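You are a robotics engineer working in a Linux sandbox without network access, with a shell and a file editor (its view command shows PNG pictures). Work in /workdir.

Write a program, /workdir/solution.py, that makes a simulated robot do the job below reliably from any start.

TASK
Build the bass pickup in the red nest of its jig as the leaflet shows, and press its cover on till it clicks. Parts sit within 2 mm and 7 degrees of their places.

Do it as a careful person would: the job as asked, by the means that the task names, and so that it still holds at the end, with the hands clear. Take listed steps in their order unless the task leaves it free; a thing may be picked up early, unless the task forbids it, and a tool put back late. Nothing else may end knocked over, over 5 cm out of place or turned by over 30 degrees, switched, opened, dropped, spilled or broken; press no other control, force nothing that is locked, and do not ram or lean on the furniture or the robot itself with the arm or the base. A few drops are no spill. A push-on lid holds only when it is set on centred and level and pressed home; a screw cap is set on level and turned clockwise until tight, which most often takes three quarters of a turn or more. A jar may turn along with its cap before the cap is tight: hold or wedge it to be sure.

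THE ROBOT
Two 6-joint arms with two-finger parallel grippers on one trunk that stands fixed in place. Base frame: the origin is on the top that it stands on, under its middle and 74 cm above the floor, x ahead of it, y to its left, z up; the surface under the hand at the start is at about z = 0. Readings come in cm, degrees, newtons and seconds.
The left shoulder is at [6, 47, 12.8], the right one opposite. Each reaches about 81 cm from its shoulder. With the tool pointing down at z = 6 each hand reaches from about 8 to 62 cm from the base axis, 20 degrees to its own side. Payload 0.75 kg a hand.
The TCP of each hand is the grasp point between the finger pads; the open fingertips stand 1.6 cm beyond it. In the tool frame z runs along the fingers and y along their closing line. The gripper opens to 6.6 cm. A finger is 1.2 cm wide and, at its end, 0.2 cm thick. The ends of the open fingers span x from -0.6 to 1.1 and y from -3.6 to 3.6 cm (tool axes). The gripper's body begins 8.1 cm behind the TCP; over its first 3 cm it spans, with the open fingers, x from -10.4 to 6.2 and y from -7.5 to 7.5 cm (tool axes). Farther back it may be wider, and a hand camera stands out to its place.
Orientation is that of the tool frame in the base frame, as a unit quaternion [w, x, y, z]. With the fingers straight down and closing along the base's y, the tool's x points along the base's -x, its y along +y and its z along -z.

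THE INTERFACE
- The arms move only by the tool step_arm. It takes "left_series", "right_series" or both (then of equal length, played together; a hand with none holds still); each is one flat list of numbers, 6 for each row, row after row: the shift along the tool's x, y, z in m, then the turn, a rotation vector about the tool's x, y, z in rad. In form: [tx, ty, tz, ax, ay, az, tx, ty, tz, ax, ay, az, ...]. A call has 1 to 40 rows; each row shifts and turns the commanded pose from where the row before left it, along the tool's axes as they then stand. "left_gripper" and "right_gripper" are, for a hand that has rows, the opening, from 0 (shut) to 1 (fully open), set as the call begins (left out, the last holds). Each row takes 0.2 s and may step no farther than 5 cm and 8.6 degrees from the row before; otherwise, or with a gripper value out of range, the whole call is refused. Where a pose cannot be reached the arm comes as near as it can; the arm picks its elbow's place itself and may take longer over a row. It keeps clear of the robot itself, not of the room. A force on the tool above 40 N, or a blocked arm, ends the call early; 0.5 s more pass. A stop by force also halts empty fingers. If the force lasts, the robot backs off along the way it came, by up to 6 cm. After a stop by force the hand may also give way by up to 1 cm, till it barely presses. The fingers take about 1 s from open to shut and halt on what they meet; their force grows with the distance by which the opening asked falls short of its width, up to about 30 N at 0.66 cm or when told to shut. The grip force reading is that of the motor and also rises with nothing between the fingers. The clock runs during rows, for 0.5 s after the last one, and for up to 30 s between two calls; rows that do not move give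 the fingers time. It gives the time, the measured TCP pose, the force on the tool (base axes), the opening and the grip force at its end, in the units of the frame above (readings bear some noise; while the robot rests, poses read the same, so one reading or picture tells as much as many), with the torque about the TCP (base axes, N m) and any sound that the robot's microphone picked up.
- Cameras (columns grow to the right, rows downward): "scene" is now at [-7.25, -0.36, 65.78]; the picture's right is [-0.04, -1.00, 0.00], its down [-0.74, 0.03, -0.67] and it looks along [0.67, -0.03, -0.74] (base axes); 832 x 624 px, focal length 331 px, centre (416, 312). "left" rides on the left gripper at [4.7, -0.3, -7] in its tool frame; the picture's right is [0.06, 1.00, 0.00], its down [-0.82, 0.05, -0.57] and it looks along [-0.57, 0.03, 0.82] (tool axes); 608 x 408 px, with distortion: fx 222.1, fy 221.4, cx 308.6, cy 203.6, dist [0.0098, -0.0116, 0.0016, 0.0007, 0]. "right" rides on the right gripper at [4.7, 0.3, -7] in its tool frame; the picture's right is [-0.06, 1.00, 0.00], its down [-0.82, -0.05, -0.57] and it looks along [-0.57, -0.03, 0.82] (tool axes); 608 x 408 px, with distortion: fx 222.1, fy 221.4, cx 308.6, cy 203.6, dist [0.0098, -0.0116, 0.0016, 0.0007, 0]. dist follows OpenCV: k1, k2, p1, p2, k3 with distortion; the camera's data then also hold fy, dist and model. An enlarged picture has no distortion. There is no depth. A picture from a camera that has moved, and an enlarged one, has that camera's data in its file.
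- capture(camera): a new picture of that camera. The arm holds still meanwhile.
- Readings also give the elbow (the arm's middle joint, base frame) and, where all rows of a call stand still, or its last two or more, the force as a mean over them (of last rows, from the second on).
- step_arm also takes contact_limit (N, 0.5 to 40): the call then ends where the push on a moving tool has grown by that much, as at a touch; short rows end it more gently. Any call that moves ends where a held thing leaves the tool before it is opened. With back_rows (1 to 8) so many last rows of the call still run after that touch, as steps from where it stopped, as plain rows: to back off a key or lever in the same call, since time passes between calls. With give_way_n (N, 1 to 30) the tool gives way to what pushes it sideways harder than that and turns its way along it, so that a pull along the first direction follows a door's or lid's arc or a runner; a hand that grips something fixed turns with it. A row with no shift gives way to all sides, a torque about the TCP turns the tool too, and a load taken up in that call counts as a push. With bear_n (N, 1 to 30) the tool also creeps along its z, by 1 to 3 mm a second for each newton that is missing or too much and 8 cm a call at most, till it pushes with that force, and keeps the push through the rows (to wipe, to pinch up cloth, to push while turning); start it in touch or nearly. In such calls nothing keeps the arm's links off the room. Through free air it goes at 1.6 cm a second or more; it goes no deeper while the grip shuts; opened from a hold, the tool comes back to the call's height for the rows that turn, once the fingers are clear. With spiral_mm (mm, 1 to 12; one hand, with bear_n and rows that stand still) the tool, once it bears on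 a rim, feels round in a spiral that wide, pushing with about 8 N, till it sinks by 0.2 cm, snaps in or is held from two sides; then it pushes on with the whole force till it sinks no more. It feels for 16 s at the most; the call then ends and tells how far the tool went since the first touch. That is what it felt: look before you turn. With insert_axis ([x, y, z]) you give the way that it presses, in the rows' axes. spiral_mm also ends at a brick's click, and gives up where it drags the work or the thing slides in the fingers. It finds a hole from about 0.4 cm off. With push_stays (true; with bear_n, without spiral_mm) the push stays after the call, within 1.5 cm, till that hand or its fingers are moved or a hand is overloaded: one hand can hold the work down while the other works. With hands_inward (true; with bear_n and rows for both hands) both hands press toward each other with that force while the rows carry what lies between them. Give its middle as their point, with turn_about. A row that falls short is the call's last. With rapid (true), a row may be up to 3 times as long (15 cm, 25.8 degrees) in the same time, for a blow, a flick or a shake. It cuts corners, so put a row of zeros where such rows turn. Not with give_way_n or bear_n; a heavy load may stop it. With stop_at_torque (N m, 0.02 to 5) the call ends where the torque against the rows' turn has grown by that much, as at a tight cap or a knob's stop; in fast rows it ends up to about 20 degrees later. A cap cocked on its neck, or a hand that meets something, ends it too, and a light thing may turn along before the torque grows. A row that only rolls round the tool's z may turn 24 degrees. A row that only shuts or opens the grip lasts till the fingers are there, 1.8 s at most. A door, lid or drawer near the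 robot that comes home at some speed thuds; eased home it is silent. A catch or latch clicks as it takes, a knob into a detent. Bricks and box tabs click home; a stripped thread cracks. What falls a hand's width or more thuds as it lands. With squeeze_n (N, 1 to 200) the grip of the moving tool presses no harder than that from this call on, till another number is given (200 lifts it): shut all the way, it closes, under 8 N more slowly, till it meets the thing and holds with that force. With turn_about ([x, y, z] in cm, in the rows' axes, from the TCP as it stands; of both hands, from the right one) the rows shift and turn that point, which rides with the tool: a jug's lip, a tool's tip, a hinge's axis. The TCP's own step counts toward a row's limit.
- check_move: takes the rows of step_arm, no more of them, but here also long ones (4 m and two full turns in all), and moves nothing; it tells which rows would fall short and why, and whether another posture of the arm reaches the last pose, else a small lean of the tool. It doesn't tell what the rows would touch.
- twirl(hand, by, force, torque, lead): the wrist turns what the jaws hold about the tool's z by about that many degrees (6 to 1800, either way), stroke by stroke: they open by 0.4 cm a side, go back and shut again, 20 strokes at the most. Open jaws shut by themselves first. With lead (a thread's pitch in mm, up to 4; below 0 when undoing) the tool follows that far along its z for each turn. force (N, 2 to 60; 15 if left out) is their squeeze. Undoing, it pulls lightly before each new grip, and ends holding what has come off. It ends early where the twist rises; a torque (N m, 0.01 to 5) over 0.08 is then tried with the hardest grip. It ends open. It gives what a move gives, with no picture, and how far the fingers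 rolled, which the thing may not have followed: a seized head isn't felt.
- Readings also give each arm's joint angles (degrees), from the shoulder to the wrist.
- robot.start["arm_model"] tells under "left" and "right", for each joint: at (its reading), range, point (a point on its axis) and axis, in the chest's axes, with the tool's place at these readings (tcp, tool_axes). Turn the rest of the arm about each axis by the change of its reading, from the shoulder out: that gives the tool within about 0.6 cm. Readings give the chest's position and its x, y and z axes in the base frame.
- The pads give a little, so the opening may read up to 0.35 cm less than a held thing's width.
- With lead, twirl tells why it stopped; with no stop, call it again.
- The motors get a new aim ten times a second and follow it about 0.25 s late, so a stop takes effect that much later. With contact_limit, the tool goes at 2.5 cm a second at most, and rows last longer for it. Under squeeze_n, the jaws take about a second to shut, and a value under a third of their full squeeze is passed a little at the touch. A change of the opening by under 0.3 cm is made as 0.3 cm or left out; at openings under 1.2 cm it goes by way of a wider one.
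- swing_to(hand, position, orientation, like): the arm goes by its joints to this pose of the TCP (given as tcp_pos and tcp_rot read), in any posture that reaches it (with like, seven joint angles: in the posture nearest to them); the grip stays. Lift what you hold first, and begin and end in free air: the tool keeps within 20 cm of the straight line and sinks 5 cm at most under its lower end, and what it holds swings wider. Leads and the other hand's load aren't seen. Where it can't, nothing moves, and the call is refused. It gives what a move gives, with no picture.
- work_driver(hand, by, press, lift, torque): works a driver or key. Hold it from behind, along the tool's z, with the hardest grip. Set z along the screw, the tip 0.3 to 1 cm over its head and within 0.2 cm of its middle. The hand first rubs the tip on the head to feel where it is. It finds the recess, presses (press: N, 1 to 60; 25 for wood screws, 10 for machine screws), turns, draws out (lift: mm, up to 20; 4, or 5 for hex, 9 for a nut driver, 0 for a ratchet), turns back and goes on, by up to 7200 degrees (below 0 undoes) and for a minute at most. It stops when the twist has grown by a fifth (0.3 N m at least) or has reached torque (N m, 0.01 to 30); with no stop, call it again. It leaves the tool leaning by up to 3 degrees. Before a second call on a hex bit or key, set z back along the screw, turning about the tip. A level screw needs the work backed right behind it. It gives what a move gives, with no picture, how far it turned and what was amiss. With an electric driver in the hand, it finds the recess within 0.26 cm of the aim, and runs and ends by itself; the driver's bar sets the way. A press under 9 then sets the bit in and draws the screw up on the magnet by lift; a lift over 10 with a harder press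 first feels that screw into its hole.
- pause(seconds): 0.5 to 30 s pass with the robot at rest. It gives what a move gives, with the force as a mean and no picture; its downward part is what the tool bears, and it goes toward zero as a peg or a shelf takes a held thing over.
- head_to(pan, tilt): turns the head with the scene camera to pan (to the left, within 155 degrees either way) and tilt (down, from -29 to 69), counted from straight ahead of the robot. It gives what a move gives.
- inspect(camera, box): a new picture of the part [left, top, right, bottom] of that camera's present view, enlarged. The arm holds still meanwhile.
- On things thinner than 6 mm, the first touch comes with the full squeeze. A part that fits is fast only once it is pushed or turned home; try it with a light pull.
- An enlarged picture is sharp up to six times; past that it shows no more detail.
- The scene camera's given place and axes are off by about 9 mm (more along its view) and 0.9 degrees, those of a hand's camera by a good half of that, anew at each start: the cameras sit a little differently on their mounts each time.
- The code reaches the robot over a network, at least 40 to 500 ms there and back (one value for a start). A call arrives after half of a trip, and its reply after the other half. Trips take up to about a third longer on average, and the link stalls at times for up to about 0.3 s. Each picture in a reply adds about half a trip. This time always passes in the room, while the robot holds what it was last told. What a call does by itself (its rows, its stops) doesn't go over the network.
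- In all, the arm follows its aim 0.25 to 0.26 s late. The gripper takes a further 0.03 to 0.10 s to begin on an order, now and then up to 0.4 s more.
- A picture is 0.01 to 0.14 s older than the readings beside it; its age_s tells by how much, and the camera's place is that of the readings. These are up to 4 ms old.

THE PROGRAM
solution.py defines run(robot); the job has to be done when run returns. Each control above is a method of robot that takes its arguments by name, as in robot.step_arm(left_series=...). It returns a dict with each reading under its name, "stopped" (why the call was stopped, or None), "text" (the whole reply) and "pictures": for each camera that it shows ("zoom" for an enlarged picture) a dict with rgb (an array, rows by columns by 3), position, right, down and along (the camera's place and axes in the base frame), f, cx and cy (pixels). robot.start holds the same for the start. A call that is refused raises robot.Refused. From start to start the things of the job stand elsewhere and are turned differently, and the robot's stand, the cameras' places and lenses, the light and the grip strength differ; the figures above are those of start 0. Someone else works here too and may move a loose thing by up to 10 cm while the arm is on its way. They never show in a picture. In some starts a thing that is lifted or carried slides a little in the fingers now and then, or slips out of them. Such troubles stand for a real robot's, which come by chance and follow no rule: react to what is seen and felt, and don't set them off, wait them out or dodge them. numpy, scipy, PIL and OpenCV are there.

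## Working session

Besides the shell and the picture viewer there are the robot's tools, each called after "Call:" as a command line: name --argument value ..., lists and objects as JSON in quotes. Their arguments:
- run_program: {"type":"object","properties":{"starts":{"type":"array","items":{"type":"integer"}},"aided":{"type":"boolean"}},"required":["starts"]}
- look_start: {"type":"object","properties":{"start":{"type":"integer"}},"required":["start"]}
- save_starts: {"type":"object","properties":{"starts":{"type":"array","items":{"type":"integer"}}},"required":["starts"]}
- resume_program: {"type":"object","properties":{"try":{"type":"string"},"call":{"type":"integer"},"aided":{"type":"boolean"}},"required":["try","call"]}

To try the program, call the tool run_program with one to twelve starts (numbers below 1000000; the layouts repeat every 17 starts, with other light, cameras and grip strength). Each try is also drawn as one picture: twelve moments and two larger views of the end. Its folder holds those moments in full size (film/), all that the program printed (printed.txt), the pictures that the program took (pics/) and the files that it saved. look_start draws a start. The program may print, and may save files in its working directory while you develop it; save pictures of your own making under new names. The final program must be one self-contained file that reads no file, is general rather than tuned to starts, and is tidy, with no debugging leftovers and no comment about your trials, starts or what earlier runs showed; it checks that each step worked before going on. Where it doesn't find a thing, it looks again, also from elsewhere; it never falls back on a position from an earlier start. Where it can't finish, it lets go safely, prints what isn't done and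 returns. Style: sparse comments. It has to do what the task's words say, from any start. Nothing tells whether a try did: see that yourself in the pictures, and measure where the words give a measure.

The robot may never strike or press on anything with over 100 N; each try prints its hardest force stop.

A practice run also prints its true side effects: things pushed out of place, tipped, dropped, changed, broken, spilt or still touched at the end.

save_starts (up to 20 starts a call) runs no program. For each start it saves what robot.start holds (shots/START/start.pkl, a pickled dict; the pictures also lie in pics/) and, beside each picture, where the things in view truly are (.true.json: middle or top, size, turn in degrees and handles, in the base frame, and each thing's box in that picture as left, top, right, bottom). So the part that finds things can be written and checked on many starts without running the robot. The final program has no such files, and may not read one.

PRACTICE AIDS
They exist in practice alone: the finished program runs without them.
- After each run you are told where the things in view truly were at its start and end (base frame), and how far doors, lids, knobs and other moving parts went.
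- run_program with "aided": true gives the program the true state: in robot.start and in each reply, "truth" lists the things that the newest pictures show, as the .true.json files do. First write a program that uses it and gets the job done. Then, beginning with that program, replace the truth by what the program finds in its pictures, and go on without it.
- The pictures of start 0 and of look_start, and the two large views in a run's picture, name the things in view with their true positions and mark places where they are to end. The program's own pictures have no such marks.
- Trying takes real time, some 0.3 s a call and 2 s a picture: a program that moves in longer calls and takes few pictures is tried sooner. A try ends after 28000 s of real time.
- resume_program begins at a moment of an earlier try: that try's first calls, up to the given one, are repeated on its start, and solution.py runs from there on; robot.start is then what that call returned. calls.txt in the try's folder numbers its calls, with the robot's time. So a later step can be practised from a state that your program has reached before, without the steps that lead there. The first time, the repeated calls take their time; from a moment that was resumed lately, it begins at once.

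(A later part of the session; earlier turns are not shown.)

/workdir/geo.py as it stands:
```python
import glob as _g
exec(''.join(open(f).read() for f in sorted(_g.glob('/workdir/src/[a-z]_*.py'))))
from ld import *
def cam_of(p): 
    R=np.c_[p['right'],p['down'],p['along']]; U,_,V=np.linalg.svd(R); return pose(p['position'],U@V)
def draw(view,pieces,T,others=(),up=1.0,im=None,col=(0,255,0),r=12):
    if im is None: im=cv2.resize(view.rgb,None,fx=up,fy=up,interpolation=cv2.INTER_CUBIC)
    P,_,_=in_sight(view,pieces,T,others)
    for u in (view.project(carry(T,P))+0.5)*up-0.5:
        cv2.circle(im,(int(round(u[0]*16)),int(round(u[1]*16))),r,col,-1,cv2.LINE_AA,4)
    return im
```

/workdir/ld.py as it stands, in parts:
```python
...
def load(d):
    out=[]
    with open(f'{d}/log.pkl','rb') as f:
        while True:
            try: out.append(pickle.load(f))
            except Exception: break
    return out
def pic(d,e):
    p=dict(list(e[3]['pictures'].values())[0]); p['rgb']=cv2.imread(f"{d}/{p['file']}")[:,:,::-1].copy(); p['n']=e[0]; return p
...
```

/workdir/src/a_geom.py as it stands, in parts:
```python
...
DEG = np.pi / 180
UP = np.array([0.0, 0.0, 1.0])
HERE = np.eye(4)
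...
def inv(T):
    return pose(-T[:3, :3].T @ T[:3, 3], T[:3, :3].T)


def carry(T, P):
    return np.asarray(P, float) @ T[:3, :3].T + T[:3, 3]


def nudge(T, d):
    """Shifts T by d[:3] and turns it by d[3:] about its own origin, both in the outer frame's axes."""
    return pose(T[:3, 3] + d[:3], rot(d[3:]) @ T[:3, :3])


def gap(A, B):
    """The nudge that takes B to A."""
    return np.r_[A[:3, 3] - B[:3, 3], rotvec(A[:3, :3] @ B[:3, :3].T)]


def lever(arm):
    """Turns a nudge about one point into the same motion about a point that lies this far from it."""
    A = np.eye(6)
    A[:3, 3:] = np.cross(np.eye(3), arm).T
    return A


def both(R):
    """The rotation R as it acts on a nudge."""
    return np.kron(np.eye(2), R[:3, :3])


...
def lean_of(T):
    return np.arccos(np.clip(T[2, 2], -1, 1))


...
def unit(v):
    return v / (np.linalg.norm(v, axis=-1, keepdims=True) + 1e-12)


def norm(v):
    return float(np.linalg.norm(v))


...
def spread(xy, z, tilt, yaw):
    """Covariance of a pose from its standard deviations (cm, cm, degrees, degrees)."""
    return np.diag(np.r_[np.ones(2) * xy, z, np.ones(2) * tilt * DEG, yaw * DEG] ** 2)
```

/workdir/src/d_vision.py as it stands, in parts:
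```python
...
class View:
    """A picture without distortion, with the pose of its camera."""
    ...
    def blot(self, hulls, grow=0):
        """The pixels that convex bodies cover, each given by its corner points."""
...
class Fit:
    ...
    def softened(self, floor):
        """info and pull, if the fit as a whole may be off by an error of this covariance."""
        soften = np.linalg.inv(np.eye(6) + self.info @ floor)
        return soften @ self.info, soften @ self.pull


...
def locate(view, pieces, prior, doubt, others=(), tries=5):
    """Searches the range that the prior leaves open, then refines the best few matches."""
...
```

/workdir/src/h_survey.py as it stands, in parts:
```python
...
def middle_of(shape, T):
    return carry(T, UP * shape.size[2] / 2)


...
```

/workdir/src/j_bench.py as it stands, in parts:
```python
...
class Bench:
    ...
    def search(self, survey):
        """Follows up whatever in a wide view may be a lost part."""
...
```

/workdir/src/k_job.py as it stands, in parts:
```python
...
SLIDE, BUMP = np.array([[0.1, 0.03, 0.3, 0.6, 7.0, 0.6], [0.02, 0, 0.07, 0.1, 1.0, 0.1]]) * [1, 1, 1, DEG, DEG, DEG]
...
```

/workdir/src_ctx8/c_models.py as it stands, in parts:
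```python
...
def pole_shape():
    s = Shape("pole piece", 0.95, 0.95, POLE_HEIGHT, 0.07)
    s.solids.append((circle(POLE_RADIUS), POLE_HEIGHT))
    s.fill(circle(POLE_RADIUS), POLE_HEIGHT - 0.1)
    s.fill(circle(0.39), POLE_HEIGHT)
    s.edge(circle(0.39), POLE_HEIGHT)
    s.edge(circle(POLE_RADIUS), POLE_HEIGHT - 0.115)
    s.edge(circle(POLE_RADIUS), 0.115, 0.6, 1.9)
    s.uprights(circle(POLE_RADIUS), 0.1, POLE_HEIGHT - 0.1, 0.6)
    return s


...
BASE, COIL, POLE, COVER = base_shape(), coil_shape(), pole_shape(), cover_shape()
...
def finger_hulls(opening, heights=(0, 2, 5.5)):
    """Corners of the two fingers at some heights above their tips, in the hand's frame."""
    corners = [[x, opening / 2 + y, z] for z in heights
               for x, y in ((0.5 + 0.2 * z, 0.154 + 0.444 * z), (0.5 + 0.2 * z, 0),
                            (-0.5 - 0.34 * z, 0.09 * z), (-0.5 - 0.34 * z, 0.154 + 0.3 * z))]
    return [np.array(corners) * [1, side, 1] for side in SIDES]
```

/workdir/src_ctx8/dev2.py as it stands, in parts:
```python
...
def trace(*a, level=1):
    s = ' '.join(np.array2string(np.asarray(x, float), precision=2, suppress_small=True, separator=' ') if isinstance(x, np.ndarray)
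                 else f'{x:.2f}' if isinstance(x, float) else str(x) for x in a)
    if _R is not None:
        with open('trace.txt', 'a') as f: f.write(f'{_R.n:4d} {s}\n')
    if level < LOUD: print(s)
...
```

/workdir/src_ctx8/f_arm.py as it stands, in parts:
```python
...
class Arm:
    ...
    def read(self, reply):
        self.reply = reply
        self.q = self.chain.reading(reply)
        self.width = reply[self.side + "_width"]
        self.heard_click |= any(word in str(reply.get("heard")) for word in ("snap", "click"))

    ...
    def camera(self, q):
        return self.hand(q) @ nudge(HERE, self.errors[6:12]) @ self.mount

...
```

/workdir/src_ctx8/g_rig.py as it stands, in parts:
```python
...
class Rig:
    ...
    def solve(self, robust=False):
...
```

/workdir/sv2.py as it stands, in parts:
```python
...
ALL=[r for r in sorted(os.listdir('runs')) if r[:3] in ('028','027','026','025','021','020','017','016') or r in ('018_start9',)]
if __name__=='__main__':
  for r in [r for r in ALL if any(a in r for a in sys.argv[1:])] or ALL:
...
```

View /workdir/v/a.png

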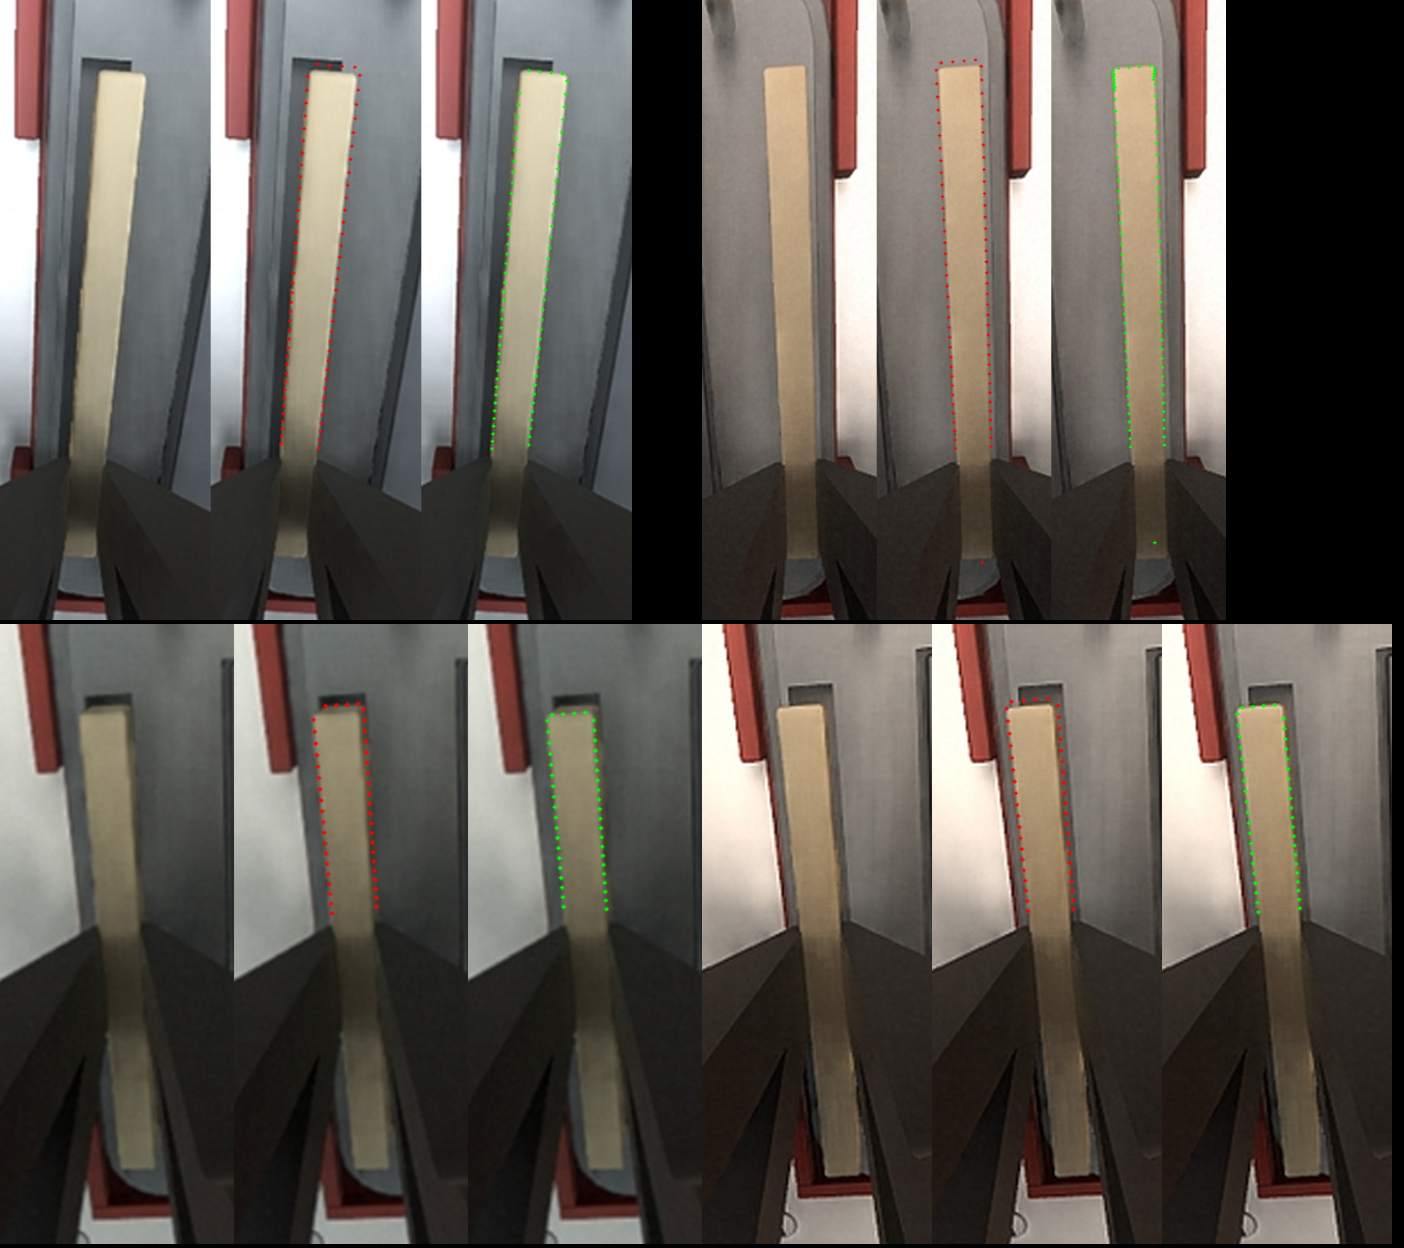

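```bash
cd /workdir && cat > ih0.py <<'E'
import sys,os,pickle,re
from geo import *
SH={x.name:x for x in list(globals().values()) if isinstance(x,Shape)}
out=[]
for r in sorted(os.listdir('runs')):
    if r[:3] not in ('020','021','026','027','028','029','030','031','032'): continue
    d='runs/'+r
    try: L=load(d)
    except Exception as e: print(r,e); continue
    tr=open(d+'/trace.txt').read().split('\n'); stage={}; k=None
    for l in tr:
        if re.search(r' (MOVE|RELAY) ',l): k=0; sunk=0; seat='MOVE' in l
        elif ' sunk ' in l: sunk+=1
        elif 'TROUBLE' in l: seat=False
        elif 'in hand' in l and k is not None:
            if seat: stage[int(l[:4])]=(k,sunk)
            k+=1
    cur=None
    for e in L:
        if e[1]=='inspect': last=e
        if e[1]!='note' or e[0] not in stage: continue
        if e[2]=='look':
            cur=dict(run=r,n=e[0],k=stage[e[0]][0],sunk=stage[e[0]][1],pic=last,look=e[3],fits=[],truth=last[3].get('truth')); out.append(cur)
        if e[2]=='fit' and cur and cur['n']==e[0]: cur['fits'].append(e[3])
out=[c for c in out if c['truth'] and len(c['fits'])>1]
for c in out: c['pic']=(c['pic'][0],c['pic'][1],c['pic'][2],{'pictures':c['pic'][3]['pictures']})
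pickle.dump(out,open('ih.pkl','wb')); print(len(out)); c=out[3]; print([f['shape'] for f in c['fits']]); print(c['truth'][:3])
E
python3 ih0.py; cat ld.py
```

```text
1263
['magnet', 'jig', 'base plate']
[{'name': 'pickup base plate', 'centre': [33.9, -2.0, 2.3], 'size': [9.5, 5.3, 1.9], 'yaw': 90.0, 'tilt': 0, 'foot_top_z': [1.4, 3.3]}, {'name': 'bar magnet', 'centre': [33.8, -2.1, 2.4], 'size': [6.6, 1.2, 0.9], 'yaw': -90.0, 'tilt': 0, 'foot_top_z': [1.9, 2.9]}, {'name': 'maple spacer', 'centre': [36.6, -26.0, 0.5], 'size': [6.0, 0.5, 0.9], 'yaw': -18.0, 'tilt': 0, 'foot_top_z': [0.0, 0.9]}]
import pickle,cv2,numpy as np,glob
np.set_printoptions(precision=2,suppress=True,linewidth=200)
def load(d):
    out=[]
    with open(f'{d}/log.pkl','rb') as f:
        while True:
            try: out.append(pickle.load(f))
            except Exception: break
    return out
def pic(d,e):
    p=dict(list(e[3]['pictures'].values())[0]); p['rgb']=cv2.imread(f"{d}/{p['file']}")[:,:,::-1].copy(); p['n']=e[0]; return p
def show(name,ims,cols=2,scale=1.0):
    ims=[cv2.resize(i,None,fx=scale,fy=scale,interpolation=cv2.INTER_AREA) if scale!=1 else i for i in ims]
    h=max(i.shape[0] for i in ims); w=max(i.shape[1] for i in ims); rows=(len(ims)+cols-1)//cols
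    W=np.zeros((h*rows,w*cols,3),np.uint8)
    for k,i in enumerate(ims):
        if i.ndim==2: i=np.dstack([i]*3)
        W[(k//cols)*h:(k//cols)*h+i.shape[0],(k%cols)*w:(k%cols)*w+i.shape[1]]=i
    cv2.imwrite(f'/workdir/v/{name}.png',W[:,:,::-1])
```

```bash
cd /workdir && cat > ih.py <<'E'
import sys,pickle,types
import geo
from geo import *
geo.trace=lambda *a,level=1:None
geo.note=lambda *a,**k:None
geo.true_near=lambda p:''
SH={x.name:x for x in list(globals().values()) if isinstance(x,Shape)}
C=pickle.load(open('ih.pkl','rb'))
def cases(name,first=True):
    return [c for c in C if c['fits'][0]['shape']==name and (not first or c['sunk']==0) and any(f['shape']=='base plate' and f['score']>0.5 for f in c['fits'][1:])]
def setup(c):
    f=c['fits'][0]; s=SH[f['shape']]; H=c['look']['hand']
    v=View(pic('runs/'+c['run'],c['pic']),c['look']['camera']); v.free=~v.blot([carry(H,P) for P in finger_hulls(c['look']['width'])],4)
    taken=inv(H)@f['prior']; A=np.linalg.inv(lever(f['prior'][:3,3]-carry(H,0.4*UP))@both(H)); play=np.sqrt(np.diag(A@f['doubt']@A.T))
    return s,H,v,taken,play
def error(c,T):
    """estimate minus truth of the part's middle, in jig axes, mm; estimated tilt; true tilt"""
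    s=SH[c['fits'][0]['shape']]; b=[f for f in c['fits'][1:] if f['shape']=='base plate'][0]
    T=b['camera']@inv(c['look']['camera'])@T; B=b['T']
    tb=[t for t in c['truth'] if 'base plate' in t['name']]
    if not tb: return None
    rel=middle_of(s,T)-middle_of(BASE,B); tb=np.array(tb[0]['centre']); tb[2]=2.33
    ts=[t for t in c['truth'] if s.name.split()[-1] in t['name']]
    if not ts: return None
    t=min(ts,key=lambda t:norm(t['centre']-tb-rel))
    e=rel-(t['centre']-tb)
    if norm(e)>1: return None
    H=c['look']['hand']; x=unit(H[:3,0]*[1,1,0])
    return np.r_[e@x*10,e@np.cross(UP,x)*10,e[2]*10,np.degrees(lean_of(T)),min(t['tilt'],180-t['tilt'])]
def current(s,H,view,taken,play):
    about_pads = lever((H @ taken)[:3, 3] - carry(H, 0.4 * UP)) @ both(H)
    doubts = [about_pads @ np.diag(p ** 2) @ about_pads.T for p in (play, np.hypot(play, SLIDE))]
    doubts[1] = doubts[1] + spread(0, 0.35, 0, 0)
    firm, slid = (locate(view, [(s, HERE)], H @ taken, doubt) for doubt in doubts)
    rise = (carry(slid.T @ inv(taken), 0.4 * UP) - carry(firm.T @ inv(taken), 0.4 * UP))[2]
    has_slid = slid.score > firm.score + 0.12 and slid.count > 0.8 * firm.count and rise < 0.15
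    fit, hold = (slid if has_slid else firm), np.linalg.inv(doubts[int(has_slid)])
    depth = np.r_[middle_of(s, fit.T) - view.camera[:3, 3], 0, 0, 0] * 0.025 / s.size[1]
    pitch = np.r_[0, 0, 0, H[:3, 1]] * 1.5 * DEG
    info, pull = fit.softened(np.outer(depth, depth) + np.outer(pitch, pitch))
    return nudge(fit.T, np.linalg.solve(info + hold, pull + hold @ gap(H @ taken, fit.T))),has_slid,fit
def prior(s,H,view,taken,play): return H@taken,False,None
def report(name,method,first=True,verbose=0,only0=True):
    E=[];n=0
    for c in cases(name,first):
        if only0 and c['k']: continue
        a=setup(c); a[2].width=c['look']['width']; T,sl,fit=method(*a); e=error(c,T)
        if e is None: continue
        E.append(e); n+=sl
        if verbose and (abs(e[0])>verbose or abs(e[3]-e[4])>2.5): print('   ',c['run'],c['n'],e.round(1),sl,fit and (round(fit.score,2),fit.count))
    E=np.array(E); d=E[:,3]-E[:,4]
    print(f'{name:10s} {method.__name__:9s} n={len(E)} slid={n} mean',E[:,:3].mean(0).round(2),'sd',E[:,:3].std(0).round(2),'x>1:',(abs(E[:,0])>1).sum(),'x>1.5:',(abs(E[:,0])>1.5).sum(),'tilt>2.5:',(abs(d)>2.5).sum(),flush=True)
if __name__=='__main__':
    for name in ('magnet','spacer','coil','pole piece'):
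        report(name,prior); report(name,current,verbose=1.2)
E
time python3 ih.py
```

```text
magnet     prior     n=45 slid=0 mean [-0.26  0.09 -0.62] sd [0.76 0.46 0.9 ] x>1: 9 x>1.5: 4 tilt>2.5: 1
    026_start209 92 [2.1 0.4 1.4 0.3 1. ] False (np.float64(0.79), 107)
    028_start303 111 [ 1.4  0.2 -0.3  0.2  1. ] False (np.float64(0.84), 110)
magnet     current   n=45 slid=2 mean [-0.05  0.03 -0.55] sd [0.68 0.46 0.87] x>1: 4 x>1.5: 1 tilt>2.5: 0
spacer     prior     n=84 slid=0 mean [ 0.12  0.07 -0.21] sd [0.49 0.43 0.84] x>1: 4 x>1.5: 0 tilt>2.5: 1
    020_start12 170 [-1.3  0.1 -1.5  0.2  1. ] False (np.float64(0.95), 59)
    021_start13 211 [ 1.2  0.  -1.4  0.1  1. ] False (np.float64(0.83), 68)
    021_start14 186 [ 0.4  0.1 -2.1  0.4  3. ] False (np.float64(0.82), 49)
    021_start15 137 [ 0.3  0.7 -1.2  7.3  1. ] True (np.float64(0.91), 68)
    027_start221 149 [ 1.6  0.2 -1.8  0.8  0. ] True (np.float64(0.92), 60)
    028_start312 136 [ 1.3  0.3 -2.4  2.2  2. ] True (np.float64(0.91), 94)
spacer     current   n=84 slid=6 mean [ 0.22  0.07 -0.43] sd [0.53 0.46 0.84] x>1: 9 x>1.5: 1 tilt>2.5: 2
coil       prior     n=75 slid=0 mean [0.36 0.09 0.31] sd [0.51 0.46 0.6 ] x>1: 6 x>1.5: 0 tilt>2.5: 0
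coil       current   n=75 slid=1 mean [0.42 0.06 0.21] sd [0.41 0.45 0.46] x>1: 6 x>1.5: 0 tilt>2.5: 0
pole piece prior     n=281 slid=0 mean [0.12 0.04 0.21] sd [0.62 0.55 0.62] x>1: 29 x>1.5: 4 tilt>2.5: 0
    020_start12 318 [1.3 0.8 2.8 0.2 0. ] False (np.float64(0.87), 67)
    021_start13 431 [ 1.8  0.7 -0.3  7.5  0. ] True (np.float64(0.77), 76)
    026_start157 469 [ 1.2 -0.   1.2  0.4  1. ] False (np.float64(0.64), 59)
    026_start214 375 [ 1.3 -0.5  1.1  0.3  1. ] False (np.float64(0.71), 71)
    027_start222 303 [1.9 0.5 0.7 7.6 1. ] True (np.float64(0.79), 77)
pole piece current   n=281 slid=4 mean [0.11 0.03 0.2 ] sd [0.51 0.56 0.59] x>1: 15 x>1.5: 2 tilt>2.5: 2
real	0m34.987s
user	0m34.389s
sys	0m0.159s
```

```bash
cd /workdir; ls; wc -l src/*.py; grep -n "def " src/k_job.py
```

```text
ba.py
build.py
c_models_old.py
c_models_param.py
cal.pkl
d1.py
d10.py
d11.py
d12.py
d13.py
d14.py
d15.py
d16.py
d2.py
d3.py
d4.py
d5.py
d6.py
d7.py
d8.py
d9.py
dp.py
e_1.py
e_2.py
e_3.py
ed.py
fing.pkl
fl.py
geo.py
ih.pkl
ih.py
ih0.py
jigfit.pkl
jt.py
kin.py
ld.py
li.py
mem.py
names.py
par.pkl
pics
pl.py
q1.py
q10.py
q11.py
q12.py
q2.py
q3.py
q4.py
q5.py
q6.py
q7.py
q8.py
q9.py
rp.py
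runs
shots
solution.py
src
src_ctx4
src_ctx5
src_ctx6
src_ctx7
src_ctx8
src_old
st.py
start0
sv.py
sv2.py
t1.py
t10.py
t2.py
t3.py
t4.py
t5.py
t6.py
t7.py
t8.py
t9.py
tl.py
tl.txt
v
vf.py
   116 src/a_geom.py
   125 src/b_shape.py
   128 src/c_models.py
   238 src/d_vision.py
    21 src/dev.py
    24 src/dev2.py
    10 src/e1.py
    42 src/e2.py
    35 src/e3.py
    42 src/e4.py
    14 src/e5.py
    12 src/e6.py
    30 src/e7.py
    12 src/e8.py
    57 src/e_kin.py
    26 src/exp_base.py
   251 src/f_arm.py
    83 src/g_rig.py
   292 src/h_survey.py
   182 src/i_plan.py
   388 src/j_bench.py
   315 src/k_job.py
  2443 total
13:    def __init__(self, robot):
18:    def loose(self):
21:    def free_ends(self, shape, room):
38:    def seat_move(self, parts, seat):
42:    def relay(self, parts, bound=30.0):
51:    def next_move(self):
73:    def take(self, move):
110:    def in_hand(self, move, view):
134:    def let_go(self, move):
140:    def landing(self, move):
150:    def set_down(self, move):
167:    def unload(self):
180:    def line_up(self, move, turn):
193:    def insert(self, move):
214:    def press(self, T, shape, force, along=0.0):
230:    def press_cover(self, seat):
238:    def see_home(self, arm, seat):
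250:    def make(self, move):
263:    def recover(self):
270:    def build(self):
294:    def withdraw(self):
302:def touching(part, others):
308:def run(robot):
```

```bash
cd /workdir; sed -n 1,330p src/k_job.py
```

```text
# ---------------------------------------------------------------- the job

EASY, DETOUR = 4.0, 2.5
MOST_ROUNDS, MOST_SETBACKS = 80, 8
SLIDE, BUMP = np.array([[0.1, 0.03, 0.3, 0.6, 7.0, 0.6], [0.02, 0, 0.07, 0.1, 1.0, 0.1]]) * [1, 1, 1, DEG, DEG, DEG]
PRESSES = ((18, 0), (24, 0), (29, 0), (27, 2.5), (27, -2.5), (33, 0))


class Job(Bench):
    """Picks the parts up and puts them in their seats."""

    def __init__(self, robot):
        super().__init__(robot)
        self.carried, self.at_jig = None, False
        self.mishaps = (Trouble, robot.Refused, np.linalg.LinAlgError)

    def loose(self):
        return [thing for thing in self.things if thing.shape not in (RACK, REST)]

    def free_ends(self, shape, room):
        """Poses on free spots of the table from which the jig is easy to reach, with their costs."""
        rim = np.vstack([circle(r).samples(0.8)[0] for r in (0.3, shape.size[0] / 4, shape.size[0] / 2 + 0.5)])
        shoulder, spots = self.nearest_arm(self.jig.T).chain.shoulder, []
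        for x, y in itertools.product(np.arange(15, 44, 1.5), np.arange(-27, 31, 1.5)):
            P = np.c_[rim + [x, y], np.full(len(rim), 0.1)]
            if (free := room.distance(P)) > 0.4 and not self.survey.crowded(P).any():
                spots.append((3 * np.exp(-free / 1.2) + max(0, norm(shoulder[:2] - [x, y]) - 51) / 2, x, y))
        chosen = []
        for cost, x, y in sorted(spots):
            if all(np.hypot(x - a, y - b) > 5 for _, a, b in chosen):
                chosen.append((cost, x, y))
        ends = [(cost, flat(x, y, 0, yaw)) for cost, x, y in chosen[:12] for yaw in np.arange(12) * np.pi / 6]
        if shape is POLE:
            return ends + [(cost + 8, T @ inv(flank_of(POLE))) for cost, T in ends]
        return ends + [(cost + 1, on_edge(shape, T)) for cost, T in ends if shape in (MAGNET, COIL)]

    def seat_move(self, parts, seat):
        ends = [(0, T) for T in likenesses(seat.shape, self.jig.T @ seat.place())]
        return best_move(self.arms, {part: self.room(part) for part in parts}, ends, seat)

    def relay(self, parts, bound=30.0):
        """The cheapest move of one of some parts to a free spot."""
        best = None
        for part in parts:
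            room = self.room(part)
            move = best_move(self.arms, {part: room}, self.free_ends(part.shape, room), None, best.cost if best else bound)
            best = move or best
        return best

    def next_move(self):
        """The move that fills the next seat, or one that clears the way for it."""
        seat = self.vacant()[0]
        parts = [part for part in self.loose() if part.shape is seat.shape]
        if not parts:
            raise Trouble(f"no {seat.shape.name} is to be seen")
        on_jig = [part for part in self.loose() if JIG.solids[0][0].distance(carry(inv(self.jig.T), part.T[:3, 3])[:2]) < 0]
        in_way = [part for part in on_jig if part not in parts]
        if in_way:
            move = self.relay(in_way) or self.relay([part for part in self.loose() if touching(part, in_way)])
        else:
            parts = on_jig or parts
            move = self.seat_move(parts, seat)
            if move is None or move.cost > EASY:
                near = [part for part in self.loose() if touching(part, parts) and not (move and part.relayed)]
                move = self.relay(near, move.cost - DETOUR if move else 30) or move
        if move is None:
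            self.things = [thing for thing in self.things if thing not in (in_way or parts)]
            self.phantoms += [(part.shape, middle_of(part.shape, part.T)) for part in in_way or parts]
            raise Trouble(f"there is no way to get the {seat.shape.name} to its place")
        return move

    def take(self, move):
        """Picks a part up. Tells False if a closer look calls for a new plan."""
        arm, part, G = move.arm, move.part, move.turn @ move.G
        self.failures.append(part.T @ G)
        self.travel(arm, at_height(part.T @ G, part.T[2, 3] + 5.5), opening=move.opening)
        if (T := self.find(arm, part)) is None:
            self.failures.pop()
            return False
        near = [(part.shape, T)] + neighbours(self.placed(part), T @ G, 1.5)
        top = max(corners(shape, U)[:, 2].max() for shape, U in near)
        rise = top + 0.5 - carry(T @ G, finger_points(move.opening))[:, 2].min()
        way = way_out(T @ G)
        arm.go(lifted(T @ G, rise, way))
        if (T := self.sight(arm, part)) is None:
            raise Trouble(f"the {part.shape.name} is not where it was")
        arm.trim(lifted(T @ G, rise, way), limits(0.09, 0.3, 1.0, 1.0), tries=5)
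        arm.sink(T @ G, stride=0.7, way=way)
        arm.trim(T @ G, limits(0.11, 0.07, 1.6, 1.2), tries=10)
        trace(" at grasp", gap(arm.hand(), T @ G) * [10, 10, 10, 57, 57, 57])  #DEV
        if abs(gap(arm.hand(), T @ G)[2]) > 0.17:
            raise Trouble(f"the fingers do not get down beside the {part.shape.name}")
        self.carried = move
        self.things.remove(part)
        # Closing centres and squares the part; along the fingers it stays as it lay.
        move.held = move.taken = nudge(move.held, gap(inv(arm.hand()) @ T @ move.turn, move.held) * [1, 0, 1, 0, 1, 0])
        before = arm.hand()
        arm.grip(0, SQUEEZES.get(part.shape, 15))
        move.play = np.hypot(move.play, gap(inv(before) @ arm.hand(), HERE) * [0.7, 0, 0.7, 0, 0.7, 0])
        trace(" gripped", arm.width, arm.reply[arm.side + "_grasp_force"], gap(arm.hand(), T @ G) * [10, 10, 10, 57, 57, 57])  #DEV
        if not move.width - 0.35 < arm.width < move.width + (0.6 if part.shape is BASE else 0.25):
            self.phantoms.append((part.shape, middle_of(part.shape, T)))
            self.let_go(move)
            raise Trouble(f"the {part.shape.name} is not in the fingers")
        arm.go(lifted(arm.hand(), 1.0))
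        self.failures.pop()
        return True

    def in_hand(self, move, view):
        """Measures how the part sits in the fingers, where it may have slid. Tells whether it shows."""
        H = move.arm.hand()
        about_pads = lever((H @ move.taken)[:3, 3] - carry(H, 0.4 * UP)) @ both(H)
        doubts = [about_pads @ np.diag(play ** 2) @ about_pads.T for play in (move.play, np.hypot(move.play, SLIDE))]
        doubts[1] = doubts[1] + spread(0, 0.35, 0, 0)
        firm, slid = (locate(view, [(move.shape, HERE)], H @ move.taken, doubt) for doubt in doubts)
        rise = (carry(slid.T @ move.G, 0.4 * UP) - carry(firm.T @ move.G, 0.4 * UP))[2]
        has_slid = slid.score > firm.score + 0.12 and slid.count > 0.8 * firm.count and rise < 0.15
        fit, hold = (slid if has_slid else firm), np.linalg.inv(doubts[int(has_slid)])
        # One picture tells little of how far away the part is.
        depth = np.r_[middle_of(move.shape, fit.T) - view.camera[:3, 3], 0, 0, 0] * 0.025 / move.shape.size[1]
        pitch = np.r_[0, 0, 0, H[:3, 1]] * 1.5 * DEG
        info, pull = fit.softened(np.outer(depth, depth) + np.outer(pitch, pitch))
        T = nudge(fit.T, np.linalg.solve(info + hold, pull + hold @ gap(H @ move.taken, fit.T)))
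        trace("  in hand", firm.score, firm.count, gap(inv(H) @ T, move.taken) * [10, 10, 10, 57, 57, 57], "|", slid.score, slid.count, (gap(inv(H) @ slid.T, move.taken) * [10, 10, 10, 57, 57, 57])[[0, 2, 4]], "SLID" * int(has_slid), true_near(middle_of(move.shape, T)))  #DEV
        note("fit", shape=move.shape.name, T=fit.T, prior=H @ move.taken, doubt=doubts[0], camera=view.camera, others=[], score=fit.score)  #DEV
        if fit.score < 0.4 or not move.arm.holds():
            return False
        move.held = inv(H) @ T
        if has_slid:
            move.taken, move.play = move.held, np.hypot(move.play, 2 * BUMP)
        return True

    def let_go(self, move):
        move.arm.grip(loose_by(max(move.width, move.arm.width)))
        self.carried = None
        H = move.arm.hand()
        move.arm.go(lifted(H, 0.6, way_out(H)), lifted(H, 3.5, way_out(H)), pace=1.0)

    def landing(self, move):
        """The hand's pose that sets a part on its spot; as level as the room allows, if the part has slid."""
        room, planned, floor = self.room(), move.end @ move.G, corners(move.shape, move.end)[:, 2].min()
        for share in (1, 0.7, 0.4, 0):
            H = nudge(planned, share * gap(move.end @ inv(move.held), planned))
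            H = lifted(H, floor - corners(move.shape, H @ move.held)[:, 2].min())
            if room.cost(lifted(H, 0.3), loose_by(move.width))[0] + move.arm.strain(H, 0) < 12:
                break
        return H

    def set_down(self, move):
        arm, shape = move.arm, move.shape
        self.travel(arm, lifted(self.landing(move), 3), corners(shape, move.held))
        self.in_hand(move, arm.look(corners(shape, arm.hand() @ move.held)))
        H = self.landing(move)
        arm.go(lifted(H, 0.9))
        left = arm.sink(lifted(H, -0.4))
        trace(" set down", left - 0.4)  #DEV
        if left > 1.0 and len(self.failures) < 12:
            self.failures += [move.end @ move.G] * 4
            raise Trouble("something lies on the free spot")
        T = arm.hand() @ move.held
        self.let_go(move)
        T = T if shape is POLE else flat(*T[:2, 3], 0, yaw_of(T))
        self.things.append(resting(shape, T, [], 1.0, near=0.3))
        self.things[-1].relayed = True

    def unload(self):
        """Sets down on the table what a hand still holds."""
        if (move := self.carried) is not None:
            move.arm.go(lifted(move.arm.hand(), 1.0))
            if move.arm.holds():
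                room = self.room()
                _, end, _ = cheapest(move.arm, self.free_ends(move.shape, room), move.G, 40,
                                     lambda H: room.cost(H, loose_by(move.width)), np.inf)
                move.end = move.part.T @ move.turn if end is None else end
                self.set_down(move)
            else:
                self.carried, self.lost_at = None, move.arm.hand()

    def line_up(self, move, turn):
        """Looks at a held part over its seat. Gives the pose to which it has to go, and how far it has to slide."""
        arm, seat = move.arm, move.seat
        nest = corners(BASE, self.jig.T @ flat(0, 0, NEST_FLOOR))
        view = arm.look(np.vstack([nest, corners(seat.shape, arm.hand() @ move.held)]))
        if not self.in_hand(move, view):
            raise Trouble(f"the {seat.shape.name} does not sit in the fingers")
        T = self.follow(arm, view, seat, [(seat.shape, arm.hand() @ move.held)]) @ seat.place() @ turn
        cost, drop = self.room().cost(lifted(T, 0.08) @ inv(move.held), loose_by(move.width), seat.drops)
        if cost + arm.strain(T @ inv(move.held), 0) == np.inf:
            raise Trouble(f"the {seat.shape.name} has slid too far in the fingers")
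        return T, drop and min(drop + 0.08, seat.drops[-1])

    def insert(self, move):
        """Lowers a part lightly into its seat, and tries again where it meets the rim."""
        arm, seat, shape = move.arm, move.seat, move.shape
        turn = yaw_of(inv(self.jig.T @ seat.place()) @ move.end)
        turn = flat(0, 0, 0, turn if shape is POLE else np.pi * round(turn / np.pi))
        tolerance = limits(0.06, 0.15, 1.2, 10) if shape is POLE else limits(0.045, 0.15, 0.6, 0.3)
        self.travel(arm, lifted(self.jig.T @ seat.place() @ turn, seat.entry + 1.2) @ inv(move.held), corners(shape, move.held))
        T, _ = self.line_up(move, turn)
        self.failures.append(move.end @ move.G)
        for attempt in range(10):
            arm.go(lifted(T, seat.entry + 0.28) @ inv(move.held))
            T, drop = self.line_up(move, turn)
            arm.trim(lifted(T, seat.entry + 0.2), tolerance, move.held, 5)
            left = arm.sink(lifted(T, drop), move.held)
            trace(" sunk", shape.name, left, drop, gap(arm.hand() @ move.held, T) * [10, 10, 10, 57, 57, 57])  #DEV
            if left + drop < seat.entry - max(0.2 - 0.015 * attempt, 0.14) and left < (0.65 if shape is COVER else 0.2):
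                self.failures.pop()
                return self.let_go(move)
            move.play = np.hypot(move.play, BUMP)
        raise Trouble(f"the {shape.name} does not go in")

    def press(self, T, shape, force, along=0.0):
        """Presses with the shut fingers on a part at T."""
        top = T @ pose((along, 0, shape.size[2]))
        arm = self.nearest_arm(top)
        H = square_to(arm, top, 0)
        self.travel(arm, lifted(H, 2.5), opening=0)
        arm.go(lifted(H, 1.2))
        arm.trim(lifted(H, 1.2), limits(0.1, 0.3, 2, 3))
        left = arm.sink(lifted(H, -0.2)) - 0.2
        trace(" touch at", left)  #DEV
        if left < 0.5:
            arm.push(force)
        arm.go(lifted(arm.hand(), 0.8), lifted(H, 2.5))
        if not -0.15 < left < 0.5:
            raise Trouble(f"the {shape.name} is not at the height where it should be pressed")

    def press_cover(self, seat):
        for force, along in PRESSES:
            if not any(arm.heard_click for arm in self.arms):
                self.press(self.jig.T @ seat.place(), COVER, force, along)
        if not any(arm.heard_click for arm in self.arms):
            raise Trouble("the cover does not click")
        self.record(seat, seat.place())

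    def see_home(self, arm, seat):
        """Looks from the side at a part that was let go of, and gives it a light push if it has stuck on its way."""
        for pushed in (False, True):
            view = self.side_view(arm)
            fit = self.check(view, self.follow(arm, view, seat, [(seat.shape, self.jig.T @ seat.place())]), seat)
            if seat.found is not None:
                return
            off = gap(fit.T, self.jig.T @ seat.place())
            if pushed or fit.score < 0.6 or not 0.1 < off[2] < seat.entry - 0.2 or norm(off[:2]) > 0.12:
                raise Trouble(f"the {seat.shape.name} is not in its place")
            self.press(fit.T, seat.shape, 8)

    def make(self, move):
        if move.seat is None:
            return self.set_down(move)
        self.at_jig = True
        for arm in self.arms:
            arm.heard_click = False
        self.insert(move)
        if move.shape is COVER:
            self.press_cover(move.seat)
        else:
            self.see_home(move.arm, move.seat)
        self.at_jig = False

    def recover(self):
        """Sets down what a hand still holds, and finds out afresh where everything is."""
        self.unload()
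        astray = self.review() if self.at_jig else []
        self.at_jig = False
        self.take_stock(astray)

    def build(self):
        """Works move by move till the job is done, or till setbacks follow each other for too long."""
        setbacks, stale, trouble = 0, True, None
        for _ in range(MOST_ROUNDS):
            if not self.vacant() or setbacks >= MOST_SETBACKS:
                break
            before = len(self.vacant())
            try:
                if stale:
                    self.recover()
                    stale = False
                move = self.next_move()
                trace("MOVE" if move.seat else "RELAY", move.shape.name, move.arm.side, move.cost, move.part.T[:3, 3].round(1), move.end[:2, 3].round(1), "G", (gap(move.G, HERE) * [1, 1, 1, 57, 57, 57])[[0, 2, 4, 5]].round(1), move.opening)  #DEV
                if self.take(move):
                    self.make(move)
                else:
                    setbacks += 0.5
            except self.mishaps as error:
                trace("TROUBLE", error, level=0)  #DEV
                setbacks, stale, trouble = setbacks + 1, True, error
            if len(self.vacant()) < before:
                setbacks = 0
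        return trouble

    def withdraw(self):
        for action in (self.unload, *(functools.partial(self.park, arm) for arm in self.arms)):
            try:
                action()
            except self.mishaps as trouble:
                print("While withdrawing:", trouble)


def touching(part, others):
    """Whether a part is one of some others, or within a finger's room of one."""
    P = carry(part.T, part.shape.P[::4])
    return any(other.shape.distance(carry(inv(other.T), P)).min() < 1.5 for other in others)


def run(robot):
    job = Job(robot)
    trouble = job.build()
    job.withdraw()
    if job.vacant():
        print("Not done:", ", ".join(seat.shape.name for seat in job.vacant()), "- at last,", trouble)
    else:
        print("The pickup is built, and its cover has clicked home.")
```

```bash
cd /workdir; cat q11.py
```

```text
import glob,re,sys
n=0
for f in sorted(glob.glob('runs/02[0-9]*/trace.txt')):
    k=None
    for l in open(f):
        if re.search(r' (MOVE|RELAY) ',l): k=0 if 'MOVE '+sys.argv[1] in l else None; mv=re.search(r'G \[(.*?)\]',l); 
        elif k is not None and ' sunk ' in l: k=None
        elif k is not None and 'in hand' in l:
            t=re.search(r'tilt (\d+)',l); n+=k==0
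            if 'SLID' in l or (t and int(t.group(1))>=3 and k==0): print(f[5:17],k,mv.group(1).split()[2],re.sub(r' +',' ',l.strip()).replace('TRUE '+sys.argv[1],'T')[:170])
            k+=1
print(n)
```

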